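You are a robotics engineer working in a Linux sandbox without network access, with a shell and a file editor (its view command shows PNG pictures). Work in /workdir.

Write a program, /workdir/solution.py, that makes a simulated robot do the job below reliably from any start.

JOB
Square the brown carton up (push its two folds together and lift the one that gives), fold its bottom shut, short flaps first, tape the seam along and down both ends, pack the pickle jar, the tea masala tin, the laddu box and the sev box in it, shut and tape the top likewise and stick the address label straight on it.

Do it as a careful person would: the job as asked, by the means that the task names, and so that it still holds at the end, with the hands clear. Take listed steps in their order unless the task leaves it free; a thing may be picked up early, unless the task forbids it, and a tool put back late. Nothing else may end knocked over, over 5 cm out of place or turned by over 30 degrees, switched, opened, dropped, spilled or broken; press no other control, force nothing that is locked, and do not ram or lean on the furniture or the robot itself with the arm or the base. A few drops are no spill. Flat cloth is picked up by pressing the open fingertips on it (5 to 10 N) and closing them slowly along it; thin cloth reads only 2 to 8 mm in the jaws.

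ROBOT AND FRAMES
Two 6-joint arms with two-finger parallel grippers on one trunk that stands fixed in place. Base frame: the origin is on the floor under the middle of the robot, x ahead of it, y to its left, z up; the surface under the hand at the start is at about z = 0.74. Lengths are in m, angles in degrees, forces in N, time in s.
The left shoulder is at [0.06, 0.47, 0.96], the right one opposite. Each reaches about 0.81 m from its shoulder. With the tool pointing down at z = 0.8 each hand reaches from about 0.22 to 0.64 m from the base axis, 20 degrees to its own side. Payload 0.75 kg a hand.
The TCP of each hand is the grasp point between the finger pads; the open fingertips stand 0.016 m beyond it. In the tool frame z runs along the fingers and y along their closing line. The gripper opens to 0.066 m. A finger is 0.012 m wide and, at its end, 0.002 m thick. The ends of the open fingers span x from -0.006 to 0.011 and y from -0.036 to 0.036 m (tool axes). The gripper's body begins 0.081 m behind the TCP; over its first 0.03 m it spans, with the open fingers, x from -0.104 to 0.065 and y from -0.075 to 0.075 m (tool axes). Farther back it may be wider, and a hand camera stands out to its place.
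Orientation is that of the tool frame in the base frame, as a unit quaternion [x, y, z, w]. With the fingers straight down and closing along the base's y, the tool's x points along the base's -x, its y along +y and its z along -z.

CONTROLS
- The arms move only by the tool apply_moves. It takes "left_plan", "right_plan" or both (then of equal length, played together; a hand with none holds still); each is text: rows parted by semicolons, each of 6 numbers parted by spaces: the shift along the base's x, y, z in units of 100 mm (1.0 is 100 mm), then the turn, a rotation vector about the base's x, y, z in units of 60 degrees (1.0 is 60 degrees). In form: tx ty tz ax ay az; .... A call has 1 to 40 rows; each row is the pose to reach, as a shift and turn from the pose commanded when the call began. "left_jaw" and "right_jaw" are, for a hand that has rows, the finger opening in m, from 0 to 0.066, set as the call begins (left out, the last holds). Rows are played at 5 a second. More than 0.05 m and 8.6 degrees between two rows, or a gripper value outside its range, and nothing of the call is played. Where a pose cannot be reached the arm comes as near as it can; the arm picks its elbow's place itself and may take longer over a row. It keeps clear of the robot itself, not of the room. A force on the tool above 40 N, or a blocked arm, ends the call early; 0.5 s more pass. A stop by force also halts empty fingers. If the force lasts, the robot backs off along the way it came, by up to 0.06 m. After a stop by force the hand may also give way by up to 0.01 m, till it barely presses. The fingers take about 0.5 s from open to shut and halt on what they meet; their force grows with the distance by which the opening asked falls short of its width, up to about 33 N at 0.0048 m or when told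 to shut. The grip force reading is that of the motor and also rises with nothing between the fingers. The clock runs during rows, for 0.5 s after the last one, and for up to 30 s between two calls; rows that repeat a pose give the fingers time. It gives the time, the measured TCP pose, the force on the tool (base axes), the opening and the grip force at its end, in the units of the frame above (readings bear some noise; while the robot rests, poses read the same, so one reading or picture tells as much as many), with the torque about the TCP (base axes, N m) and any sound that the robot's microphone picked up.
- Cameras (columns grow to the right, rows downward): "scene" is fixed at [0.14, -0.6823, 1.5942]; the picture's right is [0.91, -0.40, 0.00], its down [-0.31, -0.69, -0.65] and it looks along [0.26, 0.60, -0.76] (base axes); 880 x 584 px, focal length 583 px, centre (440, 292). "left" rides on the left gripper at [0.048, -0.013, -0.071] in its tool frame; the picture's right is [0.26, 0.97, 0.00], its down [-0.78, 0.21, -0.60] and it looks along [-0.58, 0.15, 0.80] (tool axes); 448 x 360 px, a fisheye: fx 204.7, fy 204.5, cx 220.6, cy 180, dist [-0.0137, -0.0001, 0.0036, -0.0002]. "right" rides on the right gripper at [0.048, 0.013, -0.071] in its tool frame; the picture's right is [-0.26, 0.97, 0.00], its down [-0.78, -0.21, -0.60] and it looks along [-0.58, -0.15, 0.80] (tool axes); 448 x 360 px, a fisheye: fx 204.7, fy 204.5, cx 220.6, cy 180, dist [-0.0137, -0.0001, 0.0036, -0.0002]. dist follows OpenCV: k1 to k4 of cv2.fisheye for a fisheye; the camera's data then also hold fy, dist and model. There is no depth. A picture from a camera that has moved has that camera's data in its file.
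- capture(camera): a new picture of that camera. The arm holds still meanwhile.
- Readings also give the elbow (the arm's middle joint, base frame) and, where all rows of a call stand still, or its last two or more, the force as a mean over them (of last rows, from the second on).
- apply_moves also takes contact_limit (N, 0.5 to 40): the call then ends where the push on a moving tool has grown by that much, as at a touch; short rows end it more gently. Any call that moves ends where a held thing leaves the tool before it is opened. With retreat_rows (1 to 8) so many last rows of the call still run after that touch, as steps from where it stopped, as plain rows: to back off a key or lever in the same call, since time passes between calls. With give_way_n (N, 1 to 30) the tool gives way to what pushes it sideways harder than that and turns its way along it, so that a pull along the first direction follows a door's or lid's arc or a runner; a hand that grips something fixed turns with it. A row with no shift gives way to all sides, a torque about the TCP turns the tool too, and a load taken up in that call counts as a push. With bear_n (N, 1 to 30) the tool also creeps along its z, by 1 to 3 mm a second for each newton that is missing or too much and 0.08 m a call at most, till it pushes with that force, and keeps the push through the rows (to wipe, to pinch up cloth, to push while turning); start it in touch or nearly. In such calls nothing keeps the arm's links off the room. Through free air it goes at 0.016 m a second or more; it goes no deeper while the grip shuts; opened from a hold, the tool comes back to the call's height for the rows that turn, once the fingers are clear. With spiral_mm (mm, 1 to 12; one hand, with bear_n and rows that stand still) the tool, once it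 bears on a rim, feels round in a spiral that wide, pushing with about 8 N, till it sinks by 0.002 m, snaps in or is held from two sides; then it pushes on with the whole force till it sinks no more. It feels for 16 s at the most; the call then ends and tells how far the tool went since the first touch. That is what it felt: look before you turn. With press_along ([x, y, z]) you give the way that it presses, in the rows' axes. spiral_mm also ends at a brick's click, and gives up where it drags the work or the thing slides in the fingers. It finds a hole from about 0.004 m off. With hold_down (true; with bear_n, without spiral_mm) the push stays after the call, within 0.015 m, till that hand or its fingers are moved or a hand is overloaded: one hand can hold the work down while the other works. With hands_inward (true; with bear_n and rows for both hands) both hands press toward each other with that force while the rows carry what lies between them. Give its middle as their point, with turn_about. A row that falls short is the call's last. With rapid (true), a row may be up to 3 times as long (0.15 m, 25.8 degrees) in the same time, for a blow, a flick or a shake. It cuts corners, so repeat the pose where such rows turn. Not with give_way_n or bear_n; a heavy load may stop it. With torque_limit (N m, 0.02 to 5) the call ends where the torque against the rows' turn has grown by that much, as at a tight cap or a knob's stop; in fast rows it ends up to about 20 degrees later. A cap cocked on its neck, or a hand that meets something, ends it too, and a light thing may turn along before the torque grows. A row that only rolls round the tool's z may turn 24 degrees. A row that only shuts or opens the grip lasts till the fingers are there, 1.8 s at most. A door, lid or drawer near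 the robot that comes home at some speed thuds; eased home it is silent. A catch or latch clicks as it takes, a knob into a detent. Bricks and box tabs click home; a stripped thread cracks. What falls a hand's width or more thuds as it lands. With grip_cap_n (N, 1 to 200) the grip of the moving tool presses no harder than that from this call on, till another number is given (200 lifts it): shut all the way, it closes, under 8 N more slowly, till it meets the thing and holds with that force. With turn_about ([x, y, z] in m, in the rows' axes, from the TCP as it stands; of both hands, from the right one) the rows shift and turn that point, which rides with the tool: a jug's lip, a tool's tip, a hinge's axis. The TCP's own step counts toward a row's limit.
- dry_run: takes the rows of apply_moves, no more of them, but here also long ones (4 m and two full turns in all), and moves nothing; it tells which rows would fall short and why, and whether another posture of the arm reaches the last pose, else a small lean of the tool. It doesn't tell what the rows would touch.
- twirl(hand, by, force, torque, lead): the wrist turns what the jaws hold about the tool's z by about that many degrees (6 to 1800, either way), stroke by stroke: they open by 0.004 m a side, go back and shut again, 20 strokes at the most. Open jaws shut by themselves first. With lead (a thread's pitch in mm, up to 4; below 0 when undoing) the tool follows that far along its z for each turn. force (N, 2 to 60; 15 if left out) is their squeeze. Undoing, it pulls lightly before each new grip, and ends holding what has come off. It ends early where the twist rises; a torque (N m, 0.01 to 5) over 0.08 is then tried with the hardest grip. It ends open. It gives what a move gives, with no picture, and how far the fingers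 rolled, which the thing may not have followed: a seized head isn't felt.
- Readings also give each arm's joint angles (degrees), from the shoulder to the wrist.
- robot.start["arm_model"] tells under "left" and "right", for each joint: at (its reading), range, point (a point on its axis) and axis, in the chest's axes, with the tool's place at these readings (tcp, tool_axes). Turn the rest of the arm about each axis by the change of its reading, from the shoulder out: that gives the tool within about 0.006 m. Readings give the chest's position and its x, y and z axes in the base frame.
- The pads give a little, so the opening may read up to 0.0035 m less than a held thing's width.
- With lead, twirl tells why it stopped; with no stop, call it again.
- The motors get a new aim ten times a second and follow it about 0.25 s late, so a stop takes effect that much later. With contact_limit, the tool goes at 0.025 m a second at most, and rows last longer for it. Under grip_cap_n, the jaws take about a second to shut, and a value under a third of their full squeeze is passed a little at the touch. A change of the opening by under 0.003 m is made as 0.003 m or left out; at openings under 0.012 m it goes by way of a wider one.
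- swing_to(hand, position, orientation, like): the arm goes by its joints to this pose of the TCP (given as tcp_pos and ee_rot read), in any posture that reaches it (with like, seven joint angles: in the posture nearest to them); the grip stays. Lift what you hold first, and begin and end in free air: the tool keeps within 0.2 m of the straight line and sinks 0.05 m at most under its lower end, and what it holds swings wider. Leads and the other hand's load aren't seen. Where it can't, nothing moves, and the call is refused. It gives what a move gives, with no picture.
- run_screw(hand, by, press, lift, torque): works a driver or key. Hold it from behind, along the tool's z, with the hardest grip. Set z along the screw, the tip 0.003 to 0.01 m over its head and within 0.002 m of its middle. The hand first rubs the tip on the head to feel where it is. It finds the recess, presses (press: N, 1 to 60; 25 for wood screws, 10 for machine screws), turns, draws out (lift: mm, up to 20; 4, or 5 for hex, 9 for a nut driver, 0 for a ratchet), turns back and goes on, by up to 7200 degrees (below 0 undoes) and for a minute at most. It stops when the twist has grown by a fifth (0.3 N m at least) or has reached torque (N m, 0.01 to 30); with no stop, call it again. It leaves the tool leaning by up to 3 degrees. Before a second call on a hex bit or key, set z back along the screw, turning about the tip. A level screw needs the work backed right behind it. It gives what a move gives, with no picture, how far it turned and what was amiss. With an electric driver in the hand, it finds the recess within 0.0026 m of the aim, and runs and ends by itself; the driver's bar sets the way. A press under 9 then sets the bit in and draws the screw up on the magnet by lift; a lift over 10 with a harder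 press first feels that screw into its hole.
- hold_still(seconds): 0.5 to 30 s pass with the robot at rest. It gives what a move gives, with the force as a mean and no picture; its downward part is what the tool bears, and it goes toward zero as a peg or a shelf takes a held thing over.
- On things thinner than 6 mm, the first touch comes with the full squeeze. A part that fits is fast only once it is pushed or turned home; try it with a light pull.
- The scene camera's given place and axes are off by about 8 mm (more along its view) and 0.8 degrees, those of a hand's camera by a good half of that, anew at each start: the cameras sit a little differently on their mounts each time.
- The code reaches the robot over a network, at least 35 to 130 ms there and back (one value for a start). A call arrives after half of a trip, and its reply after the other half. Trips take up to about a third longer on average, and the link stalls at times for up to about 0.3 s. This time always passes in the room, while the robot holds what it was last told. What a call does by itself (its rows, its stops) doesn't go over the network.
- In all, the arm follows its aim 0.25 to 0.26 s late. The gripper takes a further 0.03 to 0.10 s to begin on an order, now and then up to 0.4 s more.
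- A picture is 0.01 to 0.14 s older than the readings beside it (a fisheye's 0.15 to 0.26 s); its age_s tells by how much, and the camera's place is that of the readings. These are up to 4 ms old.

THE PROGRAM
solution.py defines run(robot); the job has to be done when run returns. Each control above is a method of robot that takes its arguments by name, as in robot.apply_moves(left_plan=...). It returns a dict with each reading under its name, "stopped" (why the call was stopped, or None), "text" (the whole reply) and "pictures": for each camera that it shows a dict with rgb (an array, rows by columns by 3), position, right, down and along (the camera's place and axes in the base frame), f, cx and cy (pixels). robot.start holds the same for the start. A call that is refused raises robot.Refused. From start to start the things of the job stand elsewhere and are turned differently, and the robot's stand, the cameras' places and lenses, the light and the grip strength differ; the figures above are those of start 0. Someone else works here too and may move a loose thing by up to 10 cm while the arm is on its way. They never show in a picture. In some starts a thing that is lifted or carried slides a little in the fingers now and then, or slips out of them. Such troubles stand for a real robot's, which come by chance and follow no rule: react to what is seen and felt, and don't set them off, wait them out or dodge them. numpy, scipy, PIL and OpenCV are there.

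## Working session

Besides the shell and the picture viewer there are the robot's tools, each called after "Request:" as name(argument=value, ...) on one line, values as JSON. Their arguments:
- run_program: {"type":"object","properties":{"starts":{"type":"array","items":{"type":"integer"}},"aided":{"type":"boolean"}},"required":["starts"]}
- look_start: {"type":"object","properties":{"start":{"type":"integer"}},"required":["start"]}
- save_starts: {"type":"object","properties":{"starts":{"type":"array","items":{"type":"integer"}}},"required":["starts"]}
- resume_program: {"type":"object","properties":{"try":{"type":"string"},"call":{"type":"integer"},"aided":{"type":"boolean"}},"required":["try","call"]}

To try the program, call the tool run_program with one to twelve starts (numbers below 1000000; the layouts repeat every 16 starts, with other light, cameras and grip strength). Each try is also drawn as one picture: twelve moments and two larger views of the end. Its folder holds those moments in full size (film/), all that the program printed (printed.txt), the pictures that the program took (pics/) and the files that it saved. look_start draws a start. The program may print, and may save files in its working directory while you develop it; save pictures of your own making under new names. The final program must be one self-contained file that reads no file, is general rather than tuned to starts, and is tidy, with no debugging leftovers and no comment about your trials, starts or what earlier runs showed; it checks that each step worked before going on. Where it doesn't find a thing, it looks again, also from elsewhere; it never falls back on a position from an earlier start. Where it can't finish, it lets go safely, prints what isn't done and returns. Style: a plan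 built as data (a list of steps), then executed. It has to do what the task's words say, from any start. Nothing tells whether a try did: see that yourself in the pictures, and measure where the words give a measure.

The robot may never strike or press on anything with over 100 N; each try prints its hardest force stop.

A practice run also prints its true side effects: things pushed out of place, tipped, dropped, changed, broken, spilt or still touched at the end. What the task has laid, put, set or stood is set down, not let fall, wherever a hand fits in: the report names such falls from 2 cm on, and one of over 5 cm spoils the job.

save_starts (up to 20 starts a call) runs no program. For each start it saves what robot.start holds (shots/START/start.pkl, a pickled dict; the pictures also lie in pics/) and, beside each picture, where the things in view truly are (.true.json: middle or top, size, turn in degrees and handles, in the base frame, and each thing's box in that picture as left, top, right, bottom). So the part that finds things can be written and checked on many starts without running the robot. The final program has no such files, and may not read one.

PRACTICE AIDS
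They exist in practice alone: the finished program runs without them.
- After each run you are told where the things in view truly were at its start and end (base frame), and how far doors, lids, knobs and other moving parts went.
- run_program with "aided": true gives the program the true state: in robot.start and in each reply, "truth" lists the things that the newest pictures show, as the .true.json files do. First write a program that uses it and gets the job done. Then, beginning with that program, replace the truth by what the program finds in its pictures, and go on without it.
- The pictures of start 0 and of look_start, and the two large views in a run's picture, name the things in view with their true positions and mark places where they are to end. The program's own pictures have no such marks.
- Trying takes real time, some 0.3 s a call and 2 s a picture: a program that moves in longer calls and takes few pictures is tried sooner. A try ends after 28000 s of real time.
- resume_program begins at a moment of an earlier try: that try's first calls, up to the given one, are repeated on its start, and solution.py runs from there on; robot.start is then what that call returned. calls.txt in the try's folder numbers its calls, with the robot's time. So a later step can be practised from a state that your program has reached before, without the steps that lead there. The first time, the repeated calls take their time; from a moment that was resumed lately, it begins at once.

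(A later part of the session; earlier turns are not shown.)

```bash
cd /workdir; ls; wc -l src/*
```

```text
dev
old
pics
runs
shots
solution.py
src
start0
tmp
   239 src/a_base.py
   110 src/b_arm.py
   283 src/c_rig.py
   142 src/d_sight.py
   134 src/e_flat.py
    97 src/f_carton.py
    71 src/g_things.py
   170 src/h_job.py
   160 src/i_square.py
   127 src/j_carry.py
   123 src/k_flaps.py
   185 src/l_tape.py
   135 src/m_pack.py
    67 src/z_plan.py
  2043 total
```

```bash
cd /workdir; cat src/k_flaps.py; cat src/z_plan.py
```

```text
# ---------------------------------------------------------------- folding the flaps

# Where a fingertip goes: the flap's angle, the distance from its hinge and the height over the middle of its board.
RAISE = ((0, 0.055, 0.006), (8, 0.055, 0.006))
FOLD_SHORT = RAISE + ((35, 0.055, 0.006), (60, 0.048, 0.006), (90, 0.035, 0.006), (110, 0.034, 0.004), (126, 0.034, 0.001))
FOLD_OVER_GOODS = FOLD_SHORT[:5] + ((95, 0.034, 0.004), (100, 0.034, 0.001))
FOLD_LONG = RAISE + ((40, 0.055, 0.006), (65, 0.05, 0.006), (90, 0.04, 0.004), (90, 0.04, 0.001))
SPREAD = ((30, 0.092, -0.006), (28, 0.06, -0.006), (0, 0.052, -0.006), (-30, 0.05, -0.006), (-60, 0.048, -0.006),
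          (-90, 0.045, -0.006))


def stroke(carton, wall, stops, along, *form):
    """A hand's way through stops. One that folds a flap inward starts just outside its free edge."""
    if stops[0] == RAISE[0]:
        c, s = cos_sin(min(getattr(carton, wall), 0))
        stops = ((0, 0.05 * c, 0.024 - FLAP * s),) + stops
    R = attitude(*form)
    return [tips_at(carton.flap(wall, angle) @ vec(along, height, radius), R).ahead(0.004) for angle, radius, height in stops]


def stroke_options(carton, wall, alongs, leans, rolls=range(0, 360, 45)):
    return [(along, *form) for along in alongs for form in attitudes(carton.panel(wall).R[:, 1], leans, rolls=rolls)]


def push_flaps(job, walls, stops, leans, width, seconds, back):
    """Both hands push opposite flaps through their stops, hold them there and go back through some of the stops."""
    carton = job.carton
    walls, stops = dict(zip(HANDS, walls)), dict(zip(HANDS, stops))
    moving = [wall + " flap" for wall in walls.values()]

    def legs(hand, *option):
        way = stroke(carton, walls[hand], stops[hand], *option)
        return [Leg(way[:1], width), Leg(way, width, PANELS, moving)]
    rolls = (0, 180) if width else range(0, 360, 45)
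    alongs = (-0.02, 0.0, 0.02) if "far" in walls.values() else [0.0]
    options = job.choose_pair({hand: stroke_options(carton, walls[hand], alongs, leans, rolls) for hand in HANDS}, legs,
                              lambda along, *form: 0.2 * abs(along))
    ways = {hand: stroke(carton, walls[hand], stops[hand], *options[hand]) for hand in HANDS}
    job.travel(**{hand: ways[hand][0] for hand in HANDS}, jaws=dict.fromkeys(HANDS, width), rest=1)
    job.move(**{hand: ways[hand][1:] for hand in HANDS}, speed=0.06, free=False)
    job.wait(seconds)
    job.move(**{hand: [way[i] for i in back] + [way[back[-1]].ahead(-0.05)] for hand, way in ways.items()}, speed=0.1)
    return job.look(carton.but(**{walls[hand]: 0.58 * stops[hand][-1][0] for hand in HANDS}), carton)


def fold_short_flaps(job):
    left = FOLD_OVER_GOODS if job.carton.under else FOLD_SHORT
    carton = push_flaps(job, ("left", "right"), (left, FOLD_SHORT), (-5, 5, 15, 25), 0.0, 6, (5, 4))
    if min(carton.left, carton.right) < 48:
        raise Failure("the short flaps don't stay folded")


def spread_flaps(job, *walls):
    carton = push_flaps(job, walls, (SPREAD, SPREAD), (-10, 0, 10, 20, 30), 0.066, 2, (4, 3))
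    if max(getattr(carton, wall) for wall in walls) > -30:
        raise Failure("the flaps don't stay spread")


def raise_flaps(job, *walls):
    carton = push_flaps(job, walls, (RAISE, RAISE), (-15, -5, 5, 15, 25), 0.066, 2, (1,))
    if min(getattr(carton, wall) for wall in walls) < -28:
        raise Failure("the flaps don't stay up")


def wedge(carton, tilt, sway, flip, across):
    """The way of the open right hand that holds both short flaps down, one by a tip and one by a flank."""
    R = turn(X, sway) @ turn(Y, tilt)
    return [carton.top @ tool(vec(x, across, z) + R @ vec(0.034, 0, 0.016), R @ -Z, R @ X * flip)
            for x, z in ((-0.062, 0.085), (-0.062, 0.04), (-0.049, -0.007))]


def push_long_flap(job, hand, wall, alongs):
    """Pushes a long flap shut and keeps the finger on it. Returns the way back."""
    def legs(hand, *option):
        return [Leg(stroke(job.carton, wall, FOLD_LONG, *option), 0.0, PANELS, [wall + " flap"])]
    options = stroke_options(job.carton, wall, alongs, (5, 15, 25, 35))
    way = legs(hand, *job.choose(hand, options, legs, lambda along, *form: 0.1 * abs(along)))[0].poses
    job.travel(**{hand: way[0]}, jaws={hand: 0.0}, rest=1)
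    job.move(**{hand: way[1:]}, speed=0.06, rest=1, free=False)
    job.note_carton(job.carton.but(**{wall: 90.0}))
    return way[5:1:-1] + [way[2].ahead(-0.03)]


def fold_long_flaps(job):
    """With the short flaps held down, the far flap is brought over them; then both long flaps are creased shut."""
    if min(job.carton.left, job.carton.right) < 48:
        fold_short_flaps(job)
    carton = job.carton
    arc = [carton.toward(carton.but(far=38.0), share) for share in np.linspace(0, 1, 3)]

    def legs(hand, *option):
        if hand == "right":
            return [Leg(wedge(carton, *option), 0.066, ignore=("left flap", "right flap"))]
        grips = [pinch(step, "far", *option) for step in arc]
        return [Leg([grips[0].ahead(-0.04), grips[0]], 0.03, ignore=("far flap", "left flap", "right flap")),
                Leg(grips, 0.004, ignore=("far flap", "left flap", "right flap"))]
    job.note_carton(arc[-1])
    options = job.choose_pair({"left": product(range(-60, 61, 15), (1, -1), (-0.08, -0.06, -0.04)),
                               "right": product((24, 28), range(-30, 31, 10), (1, -1), (-0.02, -0.01, 0))}, legs)
    job.note_carton(carton)
    grips = [pinch(step, "far", *options["left"]) for step in arc]
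    holding = wedge(carton, *options["right"])
    job.travel(left=grips[0].ahead(-0.04), right=holding[0], jaws={"left": 0.03, "right": 0.066}, rest=1)
    job.move(left=grips[0], speed=0.05, rest=1)
    job.move(jaws={"left": 0.0}, rest=4, free=False)
    if job.width("left") < 0.0012:
        raise Failure("the far flap was missed")
    job.move(right=holding[1:], speed=0.06, rest=1, free=False)
    job.move(left=grips[1:], spin=20, rest=1, free=False)
    job.move(right=holding[1::-1], speed=0.08)
    job.note_carton(arc[-1].but(left=88.0, right=88.0))
    right = push_long_flap(job, "right", "near", (0.02, 0.0, -0.02, -0.04))
    job.move(left=grips[1], jaws={"left": 0.03}, rest=1)
    job.move(left=grips[1].ahead(-0.085))
    job.note_carton(job.carton.but(far=19.0))
    left = push_long_flap(job, "left", "far", (0.0, -0.02, -0.04, -0.06))
    job.wait(6)
    job.move(left=left, right=right, speed=0.08)
    carton = job.look(carton.but(near=51.0, far=51.0, left=80.0, right=80.0))
    if min(carton.near, carton.far) < 40:
        raise Failure("the long flaps don't stay folded")


# ---------------------------------------------------------------- the plan

def close_end(end):
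    return [(f"bring the carton to the tape gun for its {end}", bring_to_tape),
            (f"fold the {end}'s short flaps", fold_short_flaps),
            (f"fold the {end}'s long flaps", fold_long_flaps),
            (f"tape the {end}", tape_seam)]


PLAN = [("find the flat carton", calibrate),
        ("find the other things", survey),
        ("square the carton up", square_up),
        ("stand it bottom up", stand_up),
        *close_end("bottom"),
        ("tip the carton over", tip_over),
        ("stand it on its bottom", stand_up),
        ("spread the short flaps", spread_flaps, "left", "right"),
        ("spread the long flaps", spread_flaps, "far", "near"),
        *[(f"pack the {name}", pack, name) for name in GOODS],
        ("see that all is packed", check_packing),
        ("raise the long flaps", raise_flaps, "far", "near"),
        ("raise the short flaps", raise_flaps, "left", "right"),
        *close_end("top"),
        ("stick the label on", stick_label),
        ("take the hands away", Job.park, *HANDS)]


def withdraw(job):
    """Puts back what the hands hold and takes them clear of everything."""
    for hand in HANDS:
        job.sync(hand)
    job.park(*HANDS)


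def carry_out(job, step, *arguments):
    """Does a step, starting afresh if it fails. Returns what stood in the way in the end, if anything."""
    for job.attempt in range(4):
        try:
            if job.attempt:
                withdraw(job)
                if job.carton:
                    job.look()
            step(job, *arguments)
            return None
        except (Failure, job.robot.Refused) as failure:
            trouble = failure
            print("trouble:", trouble)
    return trouble


def give_up(job, trouble, index):
    try:
        withdraw(job)
    except (Failure, job.robot.Refused) as failure:
        print("The hands could not be taken away:", failure)
    print(f"Stopped, as {trouble}. Not done:", "; ".join(words for words, *_ in PLAN[index:]))


def run(robot):
    job = Job(robot)
    for index, (_, *step) in enumerate(PLAN):
        trouble = carry_out(job, *step)
        if trouble:
            return give_up(job, trouble, index)
    print("The carton is packed, taped and labelled.")
```

```bash
cd /workdir; cat src/a_base.py src/b_arm.py
```

```text
"""Squares up a flat carton, tapes its bottom, packs it, tapes its top and labels it."""
from collections import namedtuple
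from contextlib import suppress
from functools import cached_property
from itertools import product

import cv2
import numpy as np
from scipy import ndimage
from scipy.optimize import least_squares
from scipy.spatial.transform import Rotation

TABLE = 0.74
X, Y, Z = np.eye(3)
HANDS = ("left", "right")


class Failure(Exception):
    """Something did not work."""


class Slipped(Failure):
    """A held thing has left the hand."""


# ---------------------------------------------------------------- geometry

def vec(*values):
    return np.array(values, float)


def unit(v):
    return np.asarray(v, float) / np.linalg.norm(v)


def cos_sin(degrees):
    return np.cos(np.radians(degrees)), np.sin(np.radians(degrees))


def ramp(value, low, high):
    return np.clip((value - low) / (high - low), 0, 1)


def rotation(vector):
    return cv2.Rodrigues(np.array(vector, float))[0]


def turn(axis, degrees):
    return rotation(unit(axis) * np.radians(degrees))


def rotvec(matrix):
    return Rotation.from_matrix(matrix).as_rotvec()


def wrap(degrees, period=360.0):
    return (degrees + period / 2) % period - period / 2


def heading(v):
    return np.degrees(np.arctan2(v[1], v[0]))


class Pose:
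    """A rigid frame: origin p and axes R (columns)."""

    def __init__(self, p=(0, 0, 0), R=None):
        self.p = np.array(p, float)
        self.R = np.eye(3) if R is None else np.array(R, float)

    def __matmul__(self, other):
        if isinstance(other, Pose):
            return Pose(self.p + self.R @ other.p, self.R @ other.R)
        return np.asarray(other, float) @ self.R.T + self.p

    def inv(self):
        return Pose(-self.R.T @ self.p, self.R.T)

    def shifted(self, by):
        return Pose(self.p + by, self.R)

    def ahead(self, distance):
        return Pose(self.p + distance * self.R[:, 2], self.R)

    def turned(self, axis, degrees, about=None):
        about = self.p if about is None else about
        R = turn(axis, degrees)
        return Pose(about + R @ (self.p - about), R @ self.R)

    def nudged(self, six):
        return Pose(self.p + six[:3], rotation(six[3:6]) @ self.R)

    def to(self, other):
        return np.r_[other.p - self.p, rotvec(other.R @ self.R.T)]

    def gap(self, other):
        six = self.to(other)
        return np.linalg.norm(six[:3]), np.degrees(np.linalg.norm(six[3:]))


def flat_pose(x, y, yaw, z=TABLE):
    return Pose((x, y, z), turn(Z, yaw))


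def tool(point, along, closing):
    """The tool frame at a point, its fingers along one direction and closing along another."""
    z = unit(along)
    y = unit(closing - np.dot(closing, z) * z)
    return Pose(point, np.column_stack([np.cross(y, z), y, z]))


class Solid:
    """A block, its edges along z rounded or not, and the colour by which it is known in pictures."""

    SQUARE = np.array([(1, 1), (-1, 1), (-1, -1), (1, -1)])
    CIRCLE = 1.008 * np.column_stack(cos_sin(np.arange(9, 360, 18)))

    def __init__(self, pose, half, rounding=0.0, colour=None):
        self.pose, self.half, self.rounding, self.colour = pose, np.array(half, float), rounding, colour

    def placed(self, pose):
        return Solid(pose @ self.pose, self.half, self.rounding, self.colour)

    def ring(self):
        """The corners of its cross-section."""
        corners = (self.half[:2] - self.rounding) * self.SQUARE
        return np.repeat(corners, 5, 0) + self.rounding * self.CIRCLE if self.rounding else corners

    def corners(self):
        ring = self.ring()
        return self.pose @ np.column_stack([np.tile(ring, (2, 1)), np.repeat([-self.half[2], self.half[2]], len(ring))])

    def distance(self, points):
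        out = np.abs((points - self.pose.p) @ self.pose.R) - self.half
        if self.rounding:
            out[..., :2] = np.linalg.norm(np.maximum(out[..., :2] + self.rounding, 0), axis=-1, keepdims=True) * (1, 0) - self.rounding
        return np.linalg.norm(np.maximum(out, 0), axis=-1) + np.minimum(out.max(-1), 0)

    def range(self, eye, rays):
        """How far each ray from the eye runs till it meets the solid."""
        half = self.half - self.rounding * vec(0.15, 0.15, 0)
        start, along = self.pose.inv() @ eye, rays @ self.pose.R + 1e-12
        crossings = np.stack([-half - start, half - start])[:, None] / along
        enter, leave = crossings.min(0).max(-1), crossings.max(0).min(-1)
        return np.where((enter < leave) & (enter > 0), enter, np.inf)

    def outline(self, eye, pitch):
        """Marks, in the solid's own frame, along the edges that bound it as it is seen from the eye."""
        ring, height, eye = self.ring(), self.half[2], self.pose.inv() @ eye
        sides = np.roll(ring, -1, 0) - ring
        facing = ((eye[:2] - ring) * sides[:, ::-1]) @ (1, -1) > 0
        edges = [(vec(*corner, end * height), vec(*side, 0)) for end in (-1, 1)
                 for corner, side, seen in zip(ring, sides, facing) if seen != (end * eye[2] > height)]
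        edges += [(vec(*corner, -height), 2 * height * Z) for corner in ring[facing != np.roll(facing, 1)]]
        marks = []
        for start, run in edges:
            length = np.linalg.norm(run)
            count = int(length / pitch + 1) if length > 0.005 else 0
            marks += [(point, run / length, -point) for point in start + np.outer(np.arange(count) + 0.5, run) / max(count, 1)]
        return np.array(marks).reshape(-1, 3, 3)


def block(middle, size, colour=None):
    return Solid(Pose(middle), np.array(size) / 2, colour=colour)


def drum(middle, radius, height, colour=None):
    return Solid(Pose(middle), (radius, radius, height / 2), radius, colour)


# ---------------------------------------------------------------- cameras

class View:
    """A picture with its lens and the pose of its camera."""

    def __init__(self, picture):
        self.rgb = np.asarray(picture["rgb"])
        axes = np.column_stack([picture["right"], picture["down"], picture["along"]])
        self.pose = Pose(picture["position"], Rotation.from_matrix(axes).as_matrix())
        self.focal = vec(picture["f"], picture.get("fy", picture["f"]))
        self.centre = vec(picture["cx"], picture["cy"]) - 0.5
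        self.dist = np.asarray(picture["dist"]) if picture.get("model") == "fisheye" else None
        rim = cv2.morphologyEx((self.rgb.max(2) < 14).astype(np.uint8), cv2.MORPH_OPEN, np.ones((9, 9), np.uint8))
        self.hidden = cv2.dilate(np.pad(rim[1:-1, 1:-1], 1, constant_values=1), np.ones((7, 7), np.uint8))
        self.evidences = {}

    @cached_property
    def colours(self):
        return colour_maps(self.rgb)

    def evidence(self, colour):
        """At half size: above 0 where the picture has that colour, below it where not, and about 0 where it is hidden."""
        if colour not in self.evidences:
            likeness = self.colours[colour]
            if colour in ("pink", "blue", "white"):
                likeness = np.maximum(likeness, filled(likeness > 0.4))
            full = np.where(self.hidden, -0.1, np.clip(2.5 * likeness - 0.7, -0.7, 1)).astype(np.float32)
            self.evidences[colour] = cv2.resize(full, None, fx=0.5, fy=0.5, interpolation=cv2.INTER_AREA)
        return self.evidences[colour]

    def shows(self, pixels):
        return sample(self.hidden, pixels) == 0

    def hide(self, balls):
        """Marks the part of the picture that balls (x, y, z and radius) cover as hidden."""
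        for *middle, radius in balls:
            ray = middle - self.pose.p
            distance = np.linalg.norm(ray)
            if distance > 1.2 * radius and ray @ self.pose.R[:, 2] > 0:
                across = tool(middle, ray, np.cross(ray, vec(0.36, 0.48, 0.8)))
                rim = across @ np.column_stack([Solid.CIRCLE * radius / np.sqrt(1 - (radius / distance) ** 2), np.zeros(20)])
                cv2.fillPoly(self.hidden, [np.clip(self.project(rim), -3e3, 3e3).round().astype(np.int32)], 1)

    def _bend(self, angle):
        return angle * (1 + sum(k * angle ** (2 * i + 2) for i, k in enumerate(self.dist)))

    def project(self, points, pose=None):
        q = (pose or self.pose).inv() @ points
        if self.dist is None:
            return q[..., :2] / np.maximum(q[..., 2:], 1e-3) * self.focal + self.centre
        r = np.maximum(np.linalg.norm(q[..., :2], axis=-1, keepdims=True), 1e-9)
        angle = np.minimum(np.arctan2(r, q[..., 2:]), 1.7)
        return q[..., :2] / r * self._bend(angle) * self.focal + self.centre

    def rays(self, pixels):
        m = (np.asarray(pixels, float) - self.centre) / self.focal
        if self.dist is None:
            d = np.concatenate([m, np.ones_like(m[..., :1])], -1)
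        else:
            r = np.maximum(np.linalg.norm(m, axis=-1, keepdims=True), 1e-9)
            angle = r.copy()
            for _ in range(5):
                angle += r - self._bend(angle)
            d = np.concatenate([m / r * np.sin(angle), np.cos(angle)], -1)
        return (d / np.linalg.norm(d, axis=-1, keepdims=True)) @ self.pose.R.T

    def on_level(self, pixels, z):
        d = self.rays(pixels)
        return self.pose.p + d * (z - self.pose.p[2]) / np.minimum(d[..., 2:], -1e-3)


# ---------------------------------------------------------------- arms

UPPER_ARM, FOREARM, HAND_LENGTH = vec(0.05955, 0, 0.3), 0.3, 0.1997
JOINT_RANGE = np.array([[-175, 175], [-104, 70], [2, 178], [-175, 175], [-105, 126], [-175, 175]], float)
TOOL_AXES = np.column_stack([-Z, Y, X])
SIDE = {"left": 1.0, "right": -1.0}
HAND_CORNERS = np.array([(x, y, z) for x in (-0.104, 0.065) for y in (-0.075, 0.075) for z in (-0.081, -0.16)]
                        + [(0, -0.036, 0.016), (0, 0.036, 0.016)])


def other(hand):
    return HANDS[1 - HANDS.index(hand)]


def shoulder(hand):
    return vec(0.06, 0.47 * SIDE[hand], 0.96)


def chain(hand, q):
    """The points and axes of the six joints, and the tool's pose, at joint angles q."""
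    s = -SIDE[hand]
    R = turn(Z, s * q[0])
    axes = [s * Z, R[:, 1], R[:, 1]]
    R = R @ turn(Y, q[1])
    elbow = shoulder(hand) + R @ UPPER_ARM
    R = R @ turn(Y, q[2] - 90)
    wrist = elbow + FOREARM * R[:, 0]
    axes.append(s * R[:, 0])
    R = R @ turn(X, s * q[3])
    axes.append(R[:, 1])
    R = R @ turn(Y, q[4]) @ turn(X, s * q[5])
    axes.append(s * R[:, 0])
    points = np.array([shoulder(hand)] * 2 + [elbow] + [wrist] * 3)
    return points, np.array(axes), Pose(wrist + HAND_LENGTH * R[:, 0], R @ TOOL_AXES)


def joints_for(hand, pose):
    """Joint angles for a tool pose, with the wrist bent forward, and the reach to spare."""
    s = -SIDE[hand]
    d = pose.p - HAND_LENGTH * pose.R[:, 2] - shoulder(hand)
    upper = np.linalg.norm(UPPER_ARM)
    spare = upper + FOREARM - np.linalg.norm(d)
    span = min(np.linalg.norm(d), upper + FOREARM - 1e-6)
    lean = np.degrees(np.arctan2(UPPER_ARM[0], UPPER_ARM[2]))
    rise = np.degrees(np.arctan2(d[2], np.hypot(d[0], d[1])))
    at_shoulder = np.degrees(np.arccos((upper ** 2 + span ** 2 - FOREARM ** 2) / (2 * upper * span)))
    at_elbow = np.degrees(np.arccos((upper ** 2 + FOREARM ** 2 - span ** 2) / (2 * upper * FOREARM)))
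    arm = [s * heading(d), 90 - rise - at_shoulder - lean, 180 - at_elbow + lean]
    W = (turn(Z, heading(d)) @ turn(Y, arm[1] + arm[2] - 90)).T @ pose.R @ TOOL_AXES.T
    roll, twist = np.degrees(np.arctan2(W[1, 0], -W[2, 0])), np.degrees(np.arctan2(W[0, 1], W[0, 2]))
    bend = np.degrees(np.arccos(np.clip(W[0, 0], -1, 1)))
    return vec(*arm, s * roll, bend, s * twist), spare


def jacobian(hand, q, point=None):
    """How a point of the tool shifts and turns per degree of each joint."""
    points, axes, pose = chain(hand, q)
    return np.radians(np.c_[np.cross(axes, (pose.p if point is None else point) - points), axes].T)


class ArmErrors:
    """What lies between an arm's readings and the truth: the joints' zeros and the camera's seat."""

    SPREAD = np.r_[1.5, 0.4, 0.6, 3.0, 3.0, 4.0, [0.004] * 3, [0.008] * 3]

    def __init__(self, hand, values=None):
        self.hand = hand
        self.values = np.zeros(12) if values is None else values

    def true_pose(self, read, q):
        return chain(self.hand, q + self.values[:6])[2] @ chain(self.hand, q)[2].inv() @ read

    def read_pose(self, pose, q):
        return chain(self.hand, q - self.values[:6])[2] @ chain(self.hand, q)[2].inv() @ pose

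    def true_camera(self, read, q):
        nominal = chain(self.hand, q)[2]
        return chain(self.hand, q + self.values[:6])[2] @ (nominal.inv() @ read).nudged(self.values[6:])


# ---------------------------------------------------------------- room to move

FINGER_BALLS = [(0.002, 0.001, 0.012, 0.005)] + [
    (side * x, y, z, radius) for side in (-1, 1) for x, y, z, radius in
    ((0.005, 0.004, 0.0, 0.006), (0.01, 0.007, -0.017, 0.009), (0.016, 0.011, -0.04, 0.012), (0.014, 0.012, -0.063, 0.014))]
BODY_BALLS = ([(x, y, -0.098, 0.018) for x in (-0.012, 0.012) for y in (-0.058, -0.03, 0, 0.03, 0.058)]
              + [(0, 0, -0.125, 0.035), (0, 0, -0.16, 0.037), (0, 0, -0.2, 0.044)] + [(-0.045, 0, -0.125, 0.02)]
              + [(-0.081, y, z, 0.023) for y in (-0.008, 0.008) for z in (-0.104, -0.135)])
FINGERS = 2 * len(FINGER_BALLS)


def hand_balls(hand, width):
    """Balls (x, y, z and radius, in the tool's frame) that cover a hand; those of the fingers come first."""
    fingers = [(x, side * (y + width / 2), z, radius) for side in (-1, 1) for x, y, z, radius in FINGER_BALLS]
    return np.array(fingers + BODY_BALLS + [(0.05, -0.013 * SIDE[hand], z, 0.017) for z in (-0.083, -0.1)])


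def arm_balls(hand, q, on_tool):
    points, _, pose = chain(hand, q)
    links = [(*(points[0] + t * (points[2] - points[0])), 0.045) for t in (0.6, 0.8, 1.0)]
    links += [(*(points[2] + t * (points[3] - points[2])), 0.036) for t in np.arange(1, 7) / 7]
    return np.r_[np.c_[pose @ on_tool[:, :3], on_tool[:, 3]], links]


def apart(a, b):
    """The least gap between two sets of balls, or between each pair of two series of sets."""
    gaps = np.linalg.norm(a[..., :, None, :3] - b[..., None, :, :3], axis=-1) - a[..., :, None, 3] - b[..., None, :, 3]
    return gaps.min((-1, -2))
```

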